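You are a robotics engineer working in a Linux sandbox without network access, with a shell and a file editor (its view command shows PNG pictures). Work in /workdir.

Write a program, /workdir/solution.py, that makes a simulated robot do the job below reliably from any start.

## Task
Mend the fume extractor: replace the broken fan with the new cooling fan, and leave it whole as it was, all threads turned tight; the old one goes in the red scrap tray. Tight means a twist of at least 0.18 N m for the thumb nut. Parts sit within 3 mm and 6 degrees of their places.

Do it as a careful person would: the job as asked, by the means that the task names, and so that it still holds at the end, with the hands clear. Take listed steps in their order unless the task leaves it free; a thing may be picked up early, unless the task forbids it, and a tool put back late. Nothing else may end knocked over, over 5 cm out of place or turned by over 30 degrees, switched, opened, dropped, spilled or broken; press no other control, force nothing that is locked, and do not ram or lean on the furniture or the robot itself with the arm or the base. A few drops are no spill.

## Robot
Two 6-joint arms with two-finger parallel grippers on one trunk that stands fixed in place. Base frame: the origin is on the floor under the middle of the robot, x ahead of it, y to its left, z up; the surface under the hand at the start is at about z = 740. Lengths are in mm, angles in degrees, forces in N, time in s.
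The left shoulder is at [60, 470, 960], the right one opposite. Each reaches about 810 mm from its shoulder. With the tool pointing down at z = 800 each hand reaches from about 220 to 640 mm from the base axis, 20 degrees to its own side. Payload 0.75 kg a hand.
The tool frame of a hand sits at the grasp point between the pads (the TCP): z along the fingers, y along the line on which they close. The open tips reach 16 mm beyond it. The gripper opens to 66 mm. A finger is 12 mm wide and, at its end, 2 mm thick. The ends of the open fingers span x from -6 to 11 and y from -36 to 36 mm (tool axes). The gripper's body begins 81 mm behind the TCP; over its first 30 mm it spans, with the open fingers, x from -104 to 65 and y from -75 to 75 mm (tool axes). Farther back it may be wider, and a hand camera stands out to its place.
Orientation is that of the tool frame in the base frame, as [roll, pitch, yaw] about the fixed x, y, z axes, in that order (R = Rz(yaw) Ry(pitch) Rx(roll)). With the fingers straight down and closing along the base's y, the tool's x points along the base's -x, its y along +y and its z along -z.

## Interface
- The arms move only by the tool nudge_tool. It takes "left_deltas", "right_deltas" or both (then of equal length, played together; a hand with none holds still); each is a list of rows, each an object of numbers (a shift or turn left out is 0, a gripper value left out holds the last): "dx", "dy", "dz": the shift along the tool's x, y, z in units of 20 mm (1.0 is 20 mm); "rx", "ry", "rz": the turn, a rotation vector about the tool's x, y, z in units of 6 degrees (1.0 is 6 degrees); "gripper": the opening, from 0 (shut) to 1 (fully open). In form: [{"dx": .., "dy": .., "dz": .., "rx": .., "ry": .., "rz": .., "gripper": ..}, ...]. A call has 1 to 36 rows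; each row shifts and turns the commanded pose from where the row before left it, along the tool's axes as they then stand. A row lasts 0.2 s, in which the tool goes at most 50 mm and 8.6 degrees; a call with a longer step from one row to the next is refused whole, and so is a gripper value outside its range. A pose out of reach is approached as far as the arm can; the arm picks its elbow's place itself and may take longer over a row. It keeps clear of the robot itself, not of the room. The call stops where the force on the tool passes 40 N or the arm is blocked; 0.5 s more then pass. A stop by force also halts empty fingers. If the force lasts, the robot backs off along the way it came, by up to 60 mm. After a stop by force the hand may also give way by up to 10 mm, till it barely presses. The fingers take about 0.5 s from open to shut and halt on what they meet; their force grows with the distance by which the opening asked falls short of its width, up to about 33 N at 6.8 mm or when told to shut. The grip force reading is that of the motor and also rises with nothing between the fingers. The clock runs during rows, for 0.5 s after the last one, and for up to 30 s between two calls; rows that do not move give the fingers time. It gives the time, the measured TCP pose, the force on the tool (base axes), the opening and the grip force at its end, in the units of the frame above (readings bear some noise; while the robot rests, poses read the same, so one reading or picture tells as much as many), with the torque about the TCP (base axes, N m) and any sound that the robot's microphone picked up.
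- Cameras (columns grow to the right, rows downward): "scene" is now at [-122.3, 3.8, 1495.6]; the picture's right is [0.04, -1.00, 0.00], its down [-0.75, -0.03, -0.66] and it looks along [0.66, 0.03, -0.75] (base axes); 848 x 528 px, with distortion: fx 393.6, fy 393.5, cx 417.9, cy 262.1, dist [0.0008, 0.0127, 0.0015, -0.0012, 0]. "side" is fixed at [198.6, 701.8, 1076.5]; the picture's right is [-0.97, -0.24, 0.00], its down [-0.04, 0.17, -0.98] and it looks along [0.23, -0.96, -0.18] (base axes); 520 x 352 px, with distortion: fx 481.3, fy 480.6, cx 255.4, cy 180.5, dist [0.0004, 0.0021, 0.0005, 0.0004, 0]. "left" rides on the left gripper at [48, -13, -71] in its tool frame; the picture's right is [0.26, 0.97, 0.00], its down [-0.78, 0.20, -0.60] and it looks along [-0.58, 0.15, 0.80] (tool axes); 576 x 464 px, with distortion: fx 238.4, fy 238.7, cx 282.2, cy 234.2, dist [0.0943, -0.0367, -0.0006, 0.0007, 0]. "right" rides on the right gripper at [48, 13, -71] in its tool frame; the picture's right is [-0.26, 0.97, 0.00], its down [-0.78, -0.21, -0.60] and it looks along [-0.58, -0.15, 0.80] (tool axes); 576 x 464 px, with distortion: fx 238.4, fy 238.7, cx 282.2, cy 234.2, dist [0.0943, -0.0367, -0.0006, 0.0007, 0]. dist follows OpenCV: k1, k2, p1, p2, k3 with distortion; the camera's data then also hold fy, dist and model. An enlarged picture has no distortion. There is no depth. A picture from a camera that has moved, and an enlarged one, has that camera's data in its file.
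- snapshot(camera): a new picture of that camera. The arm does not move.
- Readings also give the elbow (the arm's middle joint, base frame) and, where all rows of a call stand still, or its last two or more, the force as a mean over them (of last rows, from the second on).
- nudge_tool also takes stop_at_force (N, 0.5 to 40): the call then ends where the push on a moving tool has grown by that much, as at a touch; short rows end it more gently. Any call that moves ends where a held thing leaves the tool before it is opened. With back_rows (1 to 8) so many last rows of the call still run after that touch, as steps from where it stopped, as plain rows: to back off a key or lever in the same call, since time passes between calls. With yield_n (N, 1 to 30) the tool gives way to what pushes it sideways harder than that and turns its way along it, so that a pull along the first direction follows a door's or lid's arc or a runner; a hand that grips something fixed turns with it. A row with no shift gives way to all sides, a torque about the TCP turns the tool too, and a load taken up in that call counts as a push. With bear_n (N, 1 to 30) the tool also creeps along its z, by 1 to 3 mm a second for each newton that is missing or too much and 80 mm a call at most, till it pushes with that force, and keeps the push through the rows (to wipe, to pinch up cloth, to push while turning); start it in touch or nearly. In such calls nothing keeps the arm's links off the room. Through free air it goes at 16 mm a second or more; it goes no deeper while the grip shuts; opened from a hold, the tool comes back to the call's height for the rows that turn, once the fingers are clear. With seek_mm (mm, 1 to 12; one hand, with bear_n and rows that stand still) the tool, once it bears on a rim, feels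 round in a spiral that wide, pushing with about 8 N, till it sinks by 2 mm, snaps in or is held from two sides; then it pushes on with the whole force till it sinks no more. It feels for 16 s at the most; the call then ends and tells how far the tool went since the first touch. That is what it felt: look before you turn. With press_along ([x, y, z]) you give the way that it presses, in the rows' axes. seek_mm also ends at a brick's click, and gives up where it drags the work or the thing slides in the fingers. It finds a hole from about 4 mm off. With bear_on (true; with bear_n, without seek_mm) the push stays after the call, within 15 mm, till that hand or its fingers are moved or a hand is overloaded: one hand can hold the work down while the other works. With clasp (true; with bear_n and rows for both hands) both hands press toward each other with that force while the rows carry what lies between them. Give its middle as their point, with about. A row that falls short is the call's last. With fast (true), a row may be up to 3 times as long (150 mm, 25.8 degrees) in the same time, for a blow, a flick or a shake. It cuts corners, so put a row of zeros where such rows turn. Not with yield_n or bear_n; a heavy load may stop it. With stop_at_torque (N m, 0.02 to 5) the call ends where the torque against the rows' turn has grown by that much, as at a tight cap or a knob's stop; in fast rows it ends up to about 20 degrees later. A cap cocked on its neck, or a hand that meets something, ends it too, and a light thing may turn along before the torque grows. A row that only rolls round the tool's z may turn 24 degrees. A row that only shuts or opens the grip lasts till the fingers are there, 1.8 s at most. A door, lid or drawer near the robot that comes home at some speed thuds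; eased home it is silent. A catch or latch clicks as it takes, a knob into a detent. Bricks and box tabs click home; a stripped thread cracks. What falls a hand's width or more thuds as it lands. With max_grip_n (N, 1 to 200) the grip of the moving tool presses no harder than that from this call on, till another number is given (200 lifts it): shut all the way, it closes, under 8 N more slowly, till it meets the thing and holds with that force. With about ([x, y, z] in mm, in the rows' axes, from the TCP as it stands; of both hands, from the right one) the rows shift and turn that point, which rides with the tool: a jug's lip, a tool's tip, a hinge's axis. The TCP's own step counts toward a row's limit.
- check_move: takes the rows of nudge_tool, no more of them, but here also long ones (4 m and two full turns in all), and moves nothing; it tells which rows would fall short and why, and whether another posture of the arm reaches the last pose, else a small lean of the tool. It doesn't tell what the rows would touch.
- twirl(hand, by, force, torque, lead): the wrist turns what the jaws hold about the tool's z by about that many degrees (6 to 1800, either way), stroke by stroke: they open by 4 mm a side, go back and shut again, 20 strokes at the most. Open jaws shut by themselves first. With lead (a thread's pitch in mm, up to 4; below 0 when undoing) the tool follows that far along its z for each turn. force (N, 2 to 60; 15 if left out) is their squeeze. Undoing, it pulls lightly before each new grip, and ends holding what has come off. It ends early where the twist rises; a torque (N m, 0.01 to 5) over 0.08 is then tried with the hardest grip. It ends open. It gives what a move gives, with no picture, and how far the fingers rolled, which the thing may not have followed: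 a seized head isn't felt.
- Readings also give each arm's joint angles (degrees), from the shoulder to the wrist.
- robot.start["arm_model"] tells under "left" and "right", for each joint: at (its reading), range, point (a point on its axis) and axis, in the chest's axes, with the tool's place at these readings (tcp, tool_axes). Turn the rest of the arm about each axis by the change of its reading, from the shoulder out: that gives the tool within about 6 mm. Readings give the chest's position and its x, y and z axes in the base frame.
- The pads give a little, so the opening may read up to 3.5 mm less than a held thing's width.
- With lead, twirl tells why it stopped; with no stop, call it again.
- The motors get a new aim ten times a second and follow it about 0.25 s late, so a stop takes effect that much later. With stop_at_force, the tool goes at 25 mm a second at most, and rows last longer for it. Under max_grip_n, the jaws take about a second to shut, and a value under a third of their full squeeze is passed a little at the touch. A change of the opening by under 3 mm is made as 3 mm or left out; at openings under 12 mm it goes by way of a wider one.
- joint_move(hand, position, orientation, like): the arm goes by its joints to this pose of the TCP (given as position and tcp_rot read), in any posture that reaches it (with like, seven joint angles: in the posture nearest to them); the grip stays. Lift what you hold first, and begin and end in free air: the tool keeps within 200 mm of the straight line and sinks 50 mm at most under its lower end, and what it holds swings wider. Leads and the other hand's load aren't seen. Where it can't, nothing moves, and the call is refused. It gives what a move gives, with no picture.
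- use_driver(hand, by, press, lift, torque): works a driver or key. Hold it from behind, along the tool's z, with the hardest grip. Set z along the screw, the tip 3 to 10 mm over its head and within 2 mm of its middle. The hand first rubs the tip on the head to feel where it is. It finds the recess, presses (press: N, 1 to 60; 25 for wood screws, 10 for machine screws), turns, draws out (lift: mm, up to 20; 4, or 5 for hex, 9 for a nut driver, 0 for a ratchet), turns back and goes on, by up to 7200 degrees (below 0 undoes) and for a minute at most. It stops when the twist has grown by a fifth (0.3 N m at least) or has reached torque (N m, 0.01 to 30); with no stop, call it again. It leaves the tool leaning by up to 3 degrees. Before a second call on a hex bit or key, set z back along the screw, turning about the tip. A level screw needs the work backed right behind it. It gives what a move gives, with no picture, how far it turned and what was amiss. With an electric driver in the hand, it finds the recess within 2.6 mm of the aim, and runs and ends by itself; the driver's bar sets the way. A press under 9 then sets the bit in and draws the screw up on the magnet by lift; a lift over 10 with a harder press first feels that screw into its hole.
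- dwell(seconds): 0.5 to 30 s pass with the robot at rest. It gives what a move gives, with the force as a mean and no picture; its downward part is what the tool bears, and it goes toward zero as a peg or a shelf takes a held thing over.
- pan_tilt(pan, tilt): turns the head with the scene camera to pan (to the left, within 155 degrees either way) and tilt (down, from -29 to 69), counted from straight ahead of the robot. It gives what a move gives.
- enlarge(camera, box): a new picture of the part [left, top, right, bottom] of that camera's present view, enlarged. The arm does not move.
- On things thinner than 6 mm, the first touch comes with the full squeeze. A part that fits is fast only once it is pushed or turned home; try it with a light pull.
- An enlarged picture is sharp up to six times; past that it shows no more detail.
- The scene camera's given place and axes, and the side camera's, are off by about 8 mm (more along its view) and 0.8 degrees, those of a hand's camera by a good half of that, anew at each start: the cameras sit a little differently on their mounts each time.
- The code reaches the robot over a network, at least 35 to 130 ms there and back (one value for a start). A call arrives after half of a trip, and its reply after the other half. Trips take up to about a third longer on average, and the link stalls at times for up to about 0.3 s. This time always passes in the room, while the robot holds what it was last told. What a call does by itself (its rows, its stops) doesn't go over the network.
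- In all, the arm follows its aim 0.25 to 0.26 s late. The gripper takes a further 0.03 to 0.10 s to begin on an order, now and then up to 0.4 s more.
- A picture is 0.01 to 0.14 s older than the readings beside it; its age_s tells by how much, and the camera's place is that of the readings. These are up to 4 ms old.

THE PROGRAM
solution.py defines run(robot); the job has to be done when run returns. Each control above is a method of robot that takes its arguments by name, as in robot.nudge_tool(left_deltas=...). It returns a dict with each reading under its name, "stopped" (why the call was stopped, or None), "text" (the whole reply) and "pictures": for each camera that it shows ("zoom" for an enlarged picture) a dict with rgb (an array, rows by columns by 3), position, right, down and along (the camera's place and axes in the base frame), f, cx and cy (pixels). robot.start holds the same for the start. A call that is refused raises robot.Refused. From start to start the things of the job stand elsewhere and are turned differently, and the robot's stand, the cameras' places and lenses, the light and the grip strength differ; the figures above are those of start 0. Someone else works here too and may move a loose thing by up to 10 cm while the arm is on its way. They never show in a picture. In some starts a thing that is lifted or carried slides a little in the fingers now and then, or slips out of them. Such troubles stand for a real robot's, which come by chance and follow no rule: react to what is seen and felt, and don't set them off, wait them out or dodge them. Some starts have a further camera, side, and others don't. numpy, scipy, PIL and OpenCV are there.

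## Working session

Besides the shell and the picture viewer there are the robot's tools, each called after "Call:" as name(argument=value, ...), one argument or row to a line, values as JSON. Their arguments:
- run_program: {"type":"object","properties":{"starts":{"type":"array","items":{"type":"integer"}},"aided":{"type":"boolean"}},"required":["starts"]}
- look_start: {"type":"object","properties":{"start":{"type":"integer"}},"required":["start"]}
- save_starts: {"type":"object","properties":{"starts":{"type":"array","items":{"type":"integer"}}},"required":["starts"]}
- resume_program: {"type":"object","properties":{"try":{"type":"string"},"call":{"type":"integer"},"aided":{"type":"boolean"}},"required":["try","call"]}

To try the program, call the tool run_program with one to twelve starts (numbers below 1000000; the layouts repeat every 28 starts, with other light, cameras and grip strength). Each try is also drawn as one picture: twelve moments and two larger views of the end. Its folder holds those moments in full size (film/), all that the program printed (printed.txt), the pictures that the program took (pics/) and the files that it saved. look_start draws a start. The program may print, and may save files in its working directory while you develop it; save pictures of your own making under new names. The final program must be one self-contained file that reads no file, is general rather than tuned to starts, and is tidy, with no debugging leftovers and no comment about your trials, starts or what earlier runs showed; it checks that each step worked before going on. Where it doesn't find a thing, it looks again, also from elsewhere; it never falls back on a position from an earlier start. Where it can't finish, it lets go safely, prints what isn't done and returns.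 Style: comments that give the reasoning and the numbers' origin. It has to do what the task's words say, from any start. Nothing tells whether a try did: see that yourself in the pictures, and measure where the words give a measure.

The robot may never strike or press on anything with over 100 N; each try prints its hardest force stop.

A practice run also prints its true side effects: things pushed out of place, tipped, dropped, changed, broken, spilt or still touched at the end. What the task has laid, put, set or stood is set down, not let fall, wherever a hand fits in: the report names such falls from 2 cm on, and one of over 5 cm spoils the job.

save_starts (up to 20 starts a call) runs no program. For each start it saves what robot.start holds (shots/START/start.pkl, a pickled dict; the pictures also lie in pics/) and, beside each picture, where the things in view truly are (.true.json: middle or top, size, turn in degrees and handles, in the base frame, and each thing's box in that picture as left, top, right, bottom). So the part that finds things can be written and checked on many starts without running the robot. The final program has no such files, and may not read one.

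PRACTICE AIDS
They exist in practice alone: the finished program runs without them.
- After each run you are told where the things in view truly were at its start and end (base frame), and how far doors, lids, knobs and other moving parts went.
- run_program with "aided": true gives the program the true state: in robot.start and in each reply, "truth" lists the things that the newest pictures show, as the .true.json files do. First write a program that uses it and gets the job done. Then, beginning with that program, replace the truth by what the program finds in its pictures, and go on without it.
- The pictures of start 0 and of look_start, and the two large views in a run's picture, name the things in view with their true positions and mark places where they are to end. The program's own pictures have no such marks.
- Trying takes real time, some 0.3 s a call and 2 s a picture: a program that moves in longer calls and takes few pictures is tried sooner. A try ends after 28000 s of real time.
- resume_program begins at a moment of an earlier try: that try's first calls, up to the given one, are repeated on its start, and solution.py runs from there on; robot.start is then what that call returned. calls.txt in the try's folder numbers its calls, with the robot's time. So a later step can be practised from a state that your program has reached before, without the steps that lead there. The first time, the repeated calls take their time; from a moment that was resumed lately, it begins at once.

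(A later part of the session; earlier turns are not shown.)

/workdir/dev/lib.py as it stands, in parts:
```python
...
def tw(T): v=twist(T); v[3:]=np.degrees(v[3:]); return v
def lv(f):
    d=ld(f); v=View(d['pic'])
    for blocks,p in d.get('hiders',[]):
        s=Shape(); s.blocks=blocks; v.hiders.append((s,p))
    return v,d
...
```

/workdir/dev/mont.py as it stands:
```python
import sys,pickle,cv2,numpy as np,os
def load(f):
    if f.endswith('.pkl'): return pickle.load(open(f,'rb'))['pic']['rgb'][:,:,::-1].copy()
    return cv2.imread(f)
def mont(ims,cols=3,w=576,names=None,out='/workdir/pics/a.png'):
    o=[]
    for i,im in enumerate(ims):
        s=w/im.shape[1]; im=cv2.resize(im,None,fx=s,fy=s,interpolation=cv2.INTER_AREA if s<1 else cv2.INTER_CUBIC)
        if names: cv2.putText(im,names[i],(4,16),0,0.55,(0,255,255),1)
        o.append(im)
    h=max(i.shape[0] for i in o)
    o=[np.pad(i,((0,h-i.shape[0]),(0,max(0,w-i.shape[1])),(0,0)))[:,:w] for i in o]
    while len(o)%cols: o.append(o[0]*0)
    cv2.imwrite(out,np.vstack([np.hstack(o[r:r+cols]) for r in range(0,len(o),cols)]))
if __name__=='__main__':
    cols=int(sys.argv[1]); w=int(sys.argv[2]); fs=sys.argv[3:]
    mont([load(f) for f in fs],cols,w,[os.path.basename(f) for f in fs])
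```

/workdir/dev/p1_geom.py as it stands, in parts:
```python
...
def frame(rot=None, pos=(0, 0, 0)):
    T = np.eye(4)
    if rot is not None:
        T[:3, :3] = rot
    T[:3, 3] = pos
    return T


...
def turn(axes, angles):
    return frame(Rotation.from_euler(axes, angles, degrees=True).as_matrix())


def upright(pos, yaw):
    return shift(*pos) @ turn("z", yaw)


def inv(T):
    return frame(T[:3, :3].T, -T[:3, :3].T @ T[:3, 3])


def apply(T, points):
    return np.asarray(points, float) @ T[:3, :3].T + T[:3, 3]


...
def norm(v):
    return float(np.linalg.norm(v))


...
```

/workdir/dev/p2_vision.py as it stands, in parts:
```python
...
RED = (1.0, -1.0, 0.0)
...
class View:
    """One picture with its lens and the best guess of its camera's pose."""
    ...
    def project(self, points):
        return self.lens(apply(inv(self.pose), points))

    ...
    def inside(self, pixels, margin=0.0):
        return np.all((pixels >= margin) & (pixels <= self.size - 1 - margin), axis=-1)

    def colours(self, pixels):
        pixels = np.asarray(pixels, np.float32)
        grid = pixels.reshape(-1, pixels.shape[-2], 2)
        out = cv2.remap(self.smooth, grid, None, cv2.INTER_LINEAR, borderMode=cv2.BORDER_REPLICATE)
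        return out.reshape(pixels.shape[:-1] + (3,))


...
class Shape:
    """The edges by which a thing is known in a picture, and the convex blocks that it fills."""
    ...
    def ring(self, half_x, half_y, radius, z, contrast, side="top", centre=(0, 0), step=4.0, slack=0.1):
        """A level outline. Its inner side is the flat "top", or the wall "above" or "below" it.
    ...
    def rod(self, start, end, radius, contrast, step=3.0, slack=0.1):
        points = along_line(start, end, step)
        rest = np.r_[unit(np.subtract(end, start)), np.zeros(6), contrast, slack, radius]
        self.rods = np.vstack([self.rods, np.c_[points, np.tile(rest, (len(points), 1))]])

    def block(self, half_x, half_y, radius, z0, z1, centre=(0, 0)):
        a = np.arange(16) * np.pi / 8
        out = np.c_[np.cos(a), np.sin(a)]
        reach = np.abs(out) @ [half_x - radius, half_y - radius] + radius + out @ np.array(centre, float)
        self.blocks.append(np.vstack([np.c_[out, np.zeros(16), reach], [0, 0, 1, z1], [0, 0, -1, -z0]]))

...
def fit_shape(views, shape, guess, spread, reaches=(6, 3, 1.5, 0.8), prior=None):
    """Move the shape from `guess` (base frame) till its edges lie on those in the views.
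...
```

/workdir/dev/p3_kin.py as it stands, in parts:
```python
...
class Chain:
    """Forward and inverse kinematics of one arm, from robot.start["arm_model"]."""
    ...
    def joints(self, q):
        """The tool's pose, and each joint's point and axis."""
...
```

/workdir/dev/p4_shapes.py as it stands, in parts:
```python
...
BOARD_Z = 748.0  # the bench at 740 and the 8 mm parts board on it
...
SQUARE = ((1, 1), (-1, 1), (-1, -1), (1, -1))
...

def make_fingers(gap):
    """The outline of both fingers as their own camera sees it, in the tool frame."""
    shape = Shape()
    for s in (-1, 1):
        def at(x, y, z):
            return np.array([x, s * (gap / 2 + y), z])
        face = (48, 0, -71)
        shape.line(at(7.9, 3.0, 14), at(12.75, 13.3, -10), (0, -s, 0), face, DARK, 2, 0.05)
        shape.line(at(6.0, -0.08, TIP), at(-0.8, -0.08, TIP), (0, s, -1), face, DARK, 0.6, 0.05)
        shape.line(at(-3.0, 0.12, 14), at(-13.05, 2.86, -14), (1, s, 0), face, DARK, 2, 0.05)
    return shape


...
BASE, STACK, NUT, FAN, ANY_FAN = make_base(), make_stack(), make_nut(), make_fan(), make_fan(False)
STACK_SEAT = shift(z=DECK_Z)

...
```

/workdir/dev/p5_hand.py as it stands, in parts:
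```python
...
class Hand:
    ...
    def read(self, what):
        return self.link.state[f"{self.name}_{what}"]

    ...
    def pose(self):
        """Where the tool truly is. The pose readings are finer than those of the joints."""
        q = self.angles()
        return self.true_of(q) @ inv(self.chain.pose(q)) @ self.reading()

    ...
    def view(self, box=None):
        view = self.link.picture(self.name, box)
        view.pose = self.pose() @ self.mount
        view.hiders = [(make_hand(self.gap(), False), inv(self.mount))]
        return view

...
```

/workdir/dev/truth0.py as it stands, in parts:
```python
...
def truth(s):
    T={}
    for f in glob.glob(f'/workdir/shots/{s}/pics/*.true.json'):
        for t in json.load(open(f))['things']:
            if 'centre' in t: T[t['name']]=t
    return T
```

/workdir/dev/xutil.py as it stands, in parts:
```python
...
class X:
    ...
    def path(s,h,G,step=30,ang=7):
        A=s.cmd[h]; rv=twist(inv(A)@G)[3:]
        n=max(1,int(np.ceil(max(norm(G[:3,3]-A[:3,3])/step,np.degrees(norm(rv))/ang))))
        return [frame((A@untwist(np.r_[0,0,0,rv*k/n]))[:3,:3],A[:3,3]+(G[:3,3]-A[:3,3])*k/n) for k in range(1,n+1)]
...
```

View /workdir/pics/a.png

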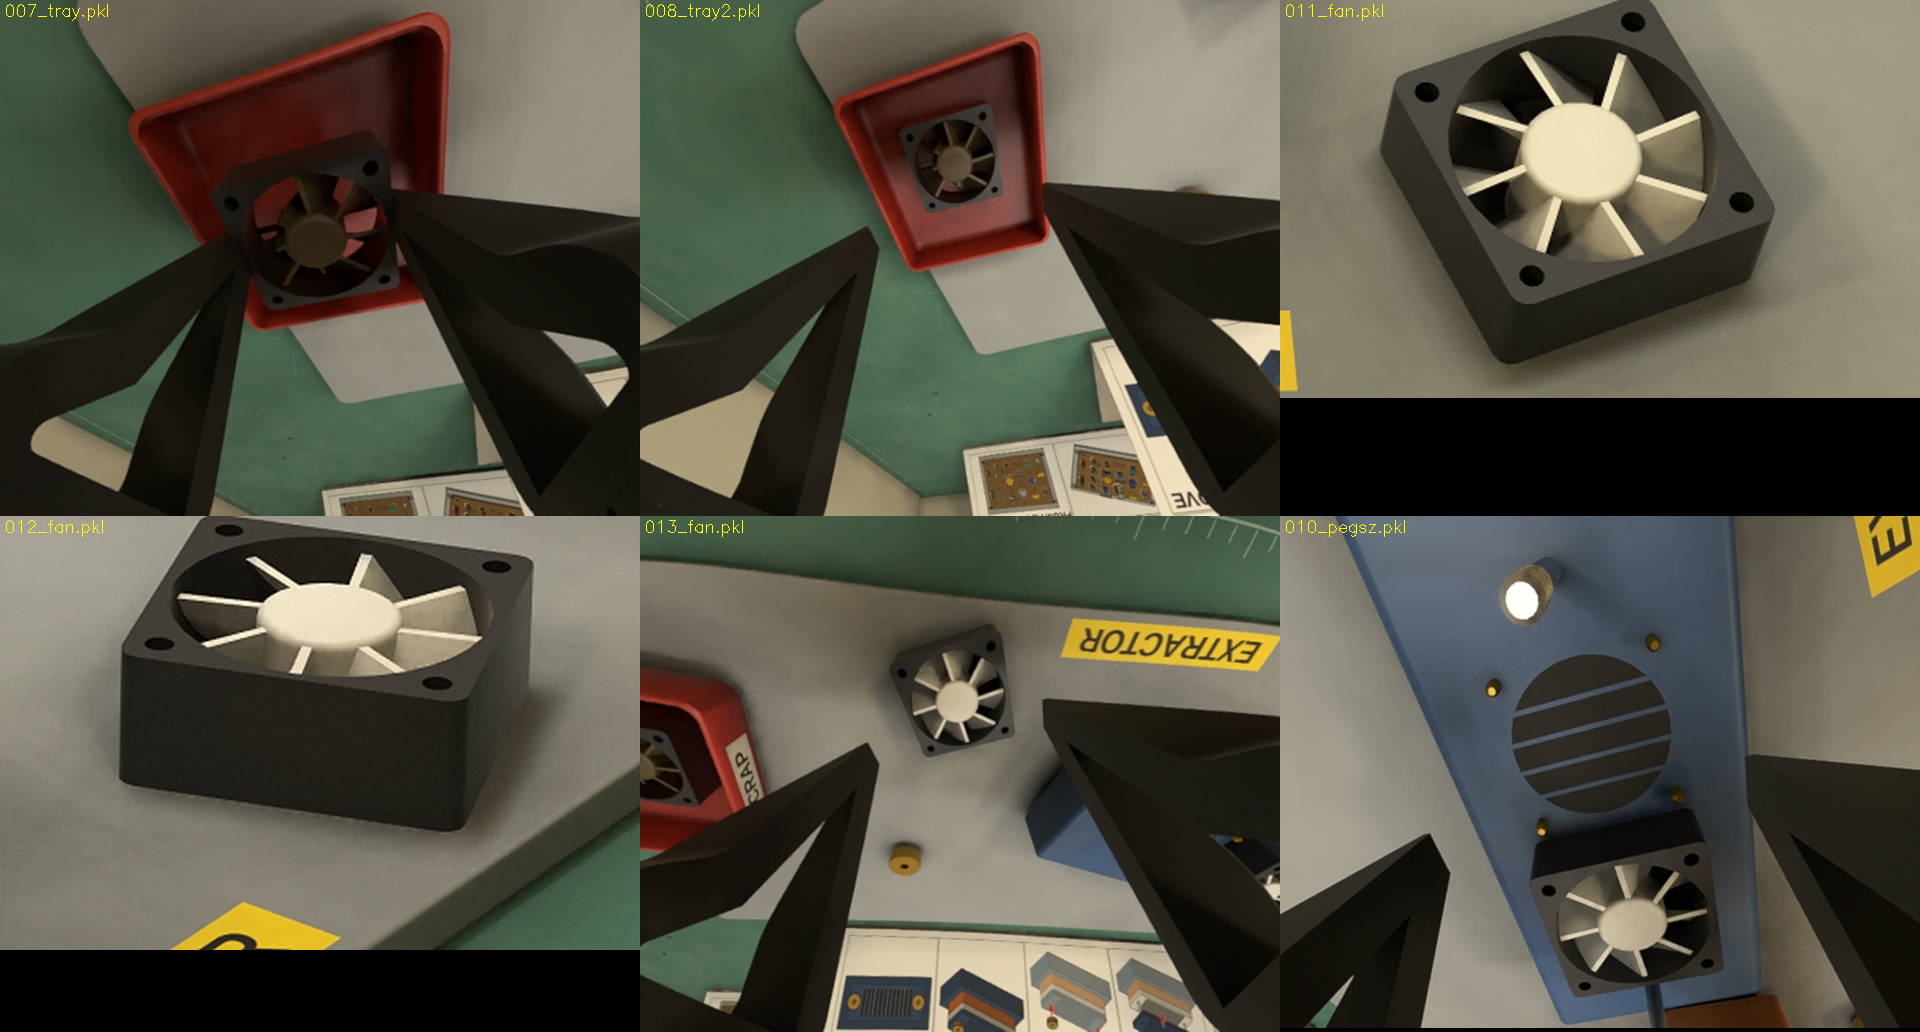

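```bash
cd /workdir; python3 - <<'E'
import re
s=open('dev/p4_shapes.py').read()
s=s.replace('''def make_fingers(gap):''','''def make_tray():
    shape = Shape()
    shape.ring(55, 50, 9, 30, RED, "rim", step=5, slack=0.6)
    shape.ring(54, 49, 9, 0, RED, "above", step=5, slack=1.2)
    for sx, sy in SQUARE:
        shape.rod((46 * sx, 41 * sy, 3), (46 * sx, 41 * sy, 27), 8.7, RED, 5, 1.0)
    shape.block(54, 49, 9, 0, 29.5)
    return shape


def make_board():
    """The parts board, which is less green than the mat; its frame lies in its top face."""
    shape = Shape()
    shape.ring(320, 150, 12, 0, RED, "rim", step=12, slack=0.3)
    shape.ring(320, 150, 12, -8, RED, "above", step=12, slack=0.5)
    return shape


def make_fingers(gap):''')
s=s.replace("STACK_SEAT = shift","TRAY, BOARD = make_tray(), make_board()\nSTACK_SEAT = shift")
open('dev/p4_shapes.py','w').write(s)
E
cat > dev/t11.py <<'E'
import sys,time; sys.path.insert(0,'/workdir/dev')
from lib import *; from truth0 import truth
def find_board(view):
    cell=6.0
    x,y=np.meshgrid(np.arange(100,1000,cell),np.arange(-700,700,cell))
    pix=view.project(np.stack([x,y,np.full(x.shape,BOARD_Z)],-1))
    c=np.log(view.colours(pix)+12); red=c[...,0]-c[...,1]
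    ok=view.inside(pix)
    # greenness: 1 on the mat
    green=np.clip((c[...,1]-(c[...,0]+c[...,2])/2-0.1)/0.1,0,1)*ok
    best=(-1,None)
    u,v=np.meshgrid(*[np.arange(-66,67)*cell]*2)
    for yaw in range(-180,0,3):
        p=apply(turn('z',-yaw),np.stack([u,v,0*u],-1))
        out=np.maximum(np.abs(p[...,0])-320,np.abs(p[...,1])-150)
        band=(out>3)&(out<21); inner=out<-3; edge=inner&(out>-21)
        k=band/band.sum()-edge/edge.sum()-inner/inner.sum()
        sc=cv2.filter2D(green.astype(np.float32),-1,k.astype(np.float32),borderType=cv2.BORDER_CONSTANT)
        i=np.unravel_index(np.argmax(sc),sc.shape)
        if sc[i]>best[0]: best=(sc[i],upright((x[i],y[i],BOARD_Z),yaw))
    F=fit_shape([view],BOARD,best[1],[25,25,15,1.5,1.5,4],reaches=(20,10,5,3))
    return best[0],F
rows={}
for s in range(28):
    T=truth(s); d=pickle.load(open(f'shots/{s}/start.pkl','rb')); v=View(d['pictures']['scene']); t0=time.time()
    sc,F=find_board(v); B=T['grey parts board']; Bt=upright(B['centre'][:2]+[748],B['yaw'])
    print(s,round(sc,2),round(F.share,2),tw(inv(Bt)@F.pose),round(time.time()-t0,1))
    v.pose=Bt@inv(F.pose)@v.pose
    g=np.stack(np.meshgrid(np.arange(-300,301,20),np.arange(-130,131,20),[0]),-1).reshape(-1,3)
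    grey=np.median(v.colours(v.project(apply(Bt,g))[None])[0],0)
    def col(n,P,pts):
        c=np.median(v.colours(v.project(apply(P,pts))[None])[0],0); t=np.log((c+12)/(grey+12)); rows.setdefault(n,[]).append([t.mean(),t[0]-t[1],t[1]-t[2]])
    b=T['fume extractor base']; X=upright(b['centre'][:2]+[748],b['yaw'])
    col('deck',X,[(x,36,40) for x in (-40,0,40)]); col('side',X,[(x,-42,20) for x in (-40,0,20)]); col('shroud',X,[(x,-29,52) for x in (-40,0,20)]); col('grille',X,[(x,-26,87) for x in (-40,0,20)])
    col('nut',X,[(65,7,101),(65,-7,101),(-65,7,101),(-65,-7,101)])
    f=T['cooling fan']; Fp=upright(f['centre'][:2]+[748],f['yaw']); col('hub',Fp,[(0,0,18)]); col('fanframe',Fp,[(21,21,19),(-21,21,19),(21,-21,19),(-21,-21,19)])
    if 'red scrap tray' in T: t=T['red scrap tray']; col('tray',upright(t['centre'][:2]+[748],t['yaw']),[(0,0,4),(20,20,4),(-20,-20,4)])
    col('mat',Bt,[(-335,0,-8),(-335,50,-8),(0,165,-8)]); rows.setdefault('grey',[]).append([np.log(grey).mean(),np.log(grey[0]/grey[1]),np.log(grey[1]/grey[2])])
for n,r in rows.items(): print(n,np.percentile(r,10,axis=0),np.median(r,0),np.percentile(r,90,axis=0))
E
python3 dev/t11.py
```

```text
0 0.73 0.94 [ 3.86 -2.12  4.96 -1.53  0.26 -0.21] 0.2
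1 0.86 0.99 [-5.14 18.27 -4.67 -0.07  0.06  0.82] 0.2
2 0.61 0.81 [ 6.    3.1   9.32  1.27  0.14 -0.63] 0.2
3 0.8 0.88 [ -5.49  14.18 -24.46   0.62  -0.75   0.79] 0.2
4 0.75 0.99 [ 10.36 -11.49  -1.34   0.31  -0.22  -0.62] 0.2
5 0.79 0.92 [-10.22  -4.77  -0.14   0.75   0.15  -0.23] 0.2
6 0.78 0.92 [-12.13  11.55  -1.59   0.96   0.22  -0.  ] 0.2
7 0.86 0.95 [ 6.87 -1.81  3.94  0.83 -0.45  0.06] 0.2
8 0.78 0.88 [-2.27 -0.02 -3.45  0.96  0.28  0.63] 0.2
9 0.68 0.98 [ 1.24 18.41  8.33 -0.26  0.55 -0.17] 0.2
10 0.74 0.84 [-20.72   9.28 -14.15   1.21   0.19  -0.11] 0.2
11 0.7 0.91 [ 8.14 15.9  10.53 -0.65  0.54 -0.37] 0.2
12 0.78 0.97 [-8.29 -3.55  3.68 -1.48 -0.04  0.61] 0.2
13 0.79 0.98 [-7.13 -3.99 -1.19  0.71  0.54  0.41] 0.2
14 0.47 0.72 [12.18 23.84  6.37 -0.5   0.07 -0.7 ] 0.2
15 0.6 0.85 [ -7.54 -10.03   5.35   0.57   0.81  -0.43] 0.2
16 0.59 0.9 [-9.7   5.74 15.79  1.12  0.1   0.71] 0.2
17 0.79 0.92 [-2.75 -1.5  -5.08  0.73 -0.    0.26] 0.2
18 0.75 0.92 [-8.84  2.96  8.23 -0.72  0.4  -0.51] 0.2
19 0.51 0.92 [  7.24  12.96 -10.43  -0.99  -0.04  -0.31] 0.2
20 0.76 0.92 [-9.25 -1.25  6.04 -1.06  0.2  -0.14] 0.2
21 0.49 0.7 [ -1.74 -12.07 -13.27   1.39   0.38  -1.11] 0.2
22 0.75 0.91 [-8.46  5.51  1.34 -0.87  0.77 -0.43] 0.2
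23 0.7 0.79 [ 5.08  0.36 -4.34 -0.27 -0.27  0.46] 0.2
24 0.71 0.81 [ -3.2  -11.49  -0.59  -1.56  -0.08   0.06] 0.2
25 0.68 0.95 [ 2.49 17.63  8.95 -0.03  0.09 -0.51] 0.2
26 0.53 0.72 [ 8.46 10.91  5.65  0.45  0.66 -0.24] 0.2
27 0.77 0.87 [ 1.28 -6.82 -1.39  0.34 -0.32  0.62] 0.2
deck [-0.98 -0.23 -0.28] [-0.86 -0.18 -0.24] [-0.71 -0.13 -0.13]
side [-1.14 -0.27 -0.24] [-1.05 -0.23 -0.21] [-0.82 -0.12 -0.16]
shroud [-1.01  0.36  0.23] [-0.82  0.48  0.56] [-0.63  0.52  0.7 ]
grille [-0.66 -0.24 -0.28] [-0.49 -0.2  -0.26] [-0.36 -0.18 -0.23]
nut [-0.36  0.1   0.31] [-0.25  0.17  0.52] [-0.17  0.2   0.58]
hub [ 0.24 -0.03  0.01] [ 0.36 -0.    0.02] [0.41 0.02 0.04]
fanframe [-0.91 -0.03 -0.02] [-0.65 -0.   -0.01] [-0.39  0.02  0.02]
tray [-0.56  0.74  0.05] [-0.43  0.8   0.07] [-0.38  0.85  0.1 ]
mat [-0.36 -0.34  0.1 ] [-0.3  -0.32  0.12] [-0.23 -0.29  0.13]
grey [4.83 0.02 0.07] [4.95 0.05 0.1 ] [5.08 0.1  0.13]
```

```bash
cd /workdir; grep -h "turn \|stop" runs/022_start20/printed.txt | cut -c1-420 | tail -3; grep -h "^[0-9]* lag6" runs/025_start20/printed.txt | cut -c1-110 | head -12; python3 - <<'E'
import sys; sys.path.insert(0,'/workdir/dev')
from lib import *
d=pickle.load(open('shots/0/start.pkl','rb'))
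c=Chain(d['arm_model']['left'],frame(np.array(d['chest axes'],float).T,d['chest position']))
for q3 in (2,10,20,30,40,50):
    q=c.home.copy(); q[2]=q3; T,p,a=c.joints(q); print(q3,norm(p[4]-p[1]))
v,_=lv('runs/017_start20/011_fan.pkl'); print(v.rgb.shape,v.f,v.c,v.pose[:3,2])
v,_=lv('runs/017_start20/006_pegs.pkl'); print(v.rgb.shape,v.f,v.c,v.pose[:3,2])
E
```

```text
turn 343.1 [420.1, 68.8, 856.0] [-179.8, 1.4, -20.3] F [4.4, -5.7, 10.9] T [0.09, 0.12, -0.01] gap 24.8 14.5 None []
turn 354.2 [419.5, 69.2, 854.6] [-179.7, 1.2, -20.3] F [3.5, -4.9, 11.5] T [0.16, 0.11, 0.05] gap 23.2 15.1 None []
turn 364.5 [417.6, 69.2, 855.6] [179.7, -1.7, 157.2] F [-1.4, 2.2, 0.6] T [0.02, 0.08, -0.05] gap 24.0 13.1 stopped in row 6 (left hand): the torque grew by the amount asked; the commanded pose is now the measured one ['stopped in row 6 (left hand): the torque grew by the amount asked; the commanded pose is now the measured one']
0 lag6 -1.67 q6 -4.4 T 0.2 gap 24.8 [-105.0, -129.0] []
1 lag6 -1.69 q6 -10.4 T 0.25 gap 24.8 [-105.0, -130.0] []
2 lag6 -0.61 q6 -17.5 T 0.1 gap 24.4 [-105.0, -131.0] []
3 lag6 0.05 q6 -24.1 T -0.03 gap 23.6 [-105.0, -131.0] []
4 lag6 -1.08 q6 -29.0 T 0.14 gap 23.2 [-105.0, -131.0] []
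5 lag6 -2.44 q6 -33.6 T 0.32 gap 23.2 [-105.0, -133.0] []
6 lag6 -2.29 q6 -39.8 T 0.38 gap 23.2 [-105.0, -137.0] []
7 lag6 -3.08 q6 -45.0 T 0.46 gap 23.2 [-105.0, -141.0] []
8 lag6 -3.49 q6 -50.6 T 0.49 gap 23.6 [-105.0, -145.0] []
9 lag6 -2.61 q6 -57.5 T 0.42 gap 24.0 [-105.0, -145.0] []
10 lag6 -0.98 q6 -65.1 T 0.15 gap 24.0 [-105.0, -146.0] []
11 lag6 -0.58 q6 -71.5 T 0.11 gap 23.2 [-105.0, -146.0] []
2 603.8812930997708
10 605.8135830247618
20 604.0790939515522
30 597.7476212458602
40 586.8673648948371
50 571.52115509556
(527, 848, 3) [6496.4 6496.4] [-796.7  399.5] [ 0.52  0.01 -0.86]
(527, 848, 3) [4316.9 4316.9] [275.3 737.6] [ 0.52  0.01 -0.86]
```

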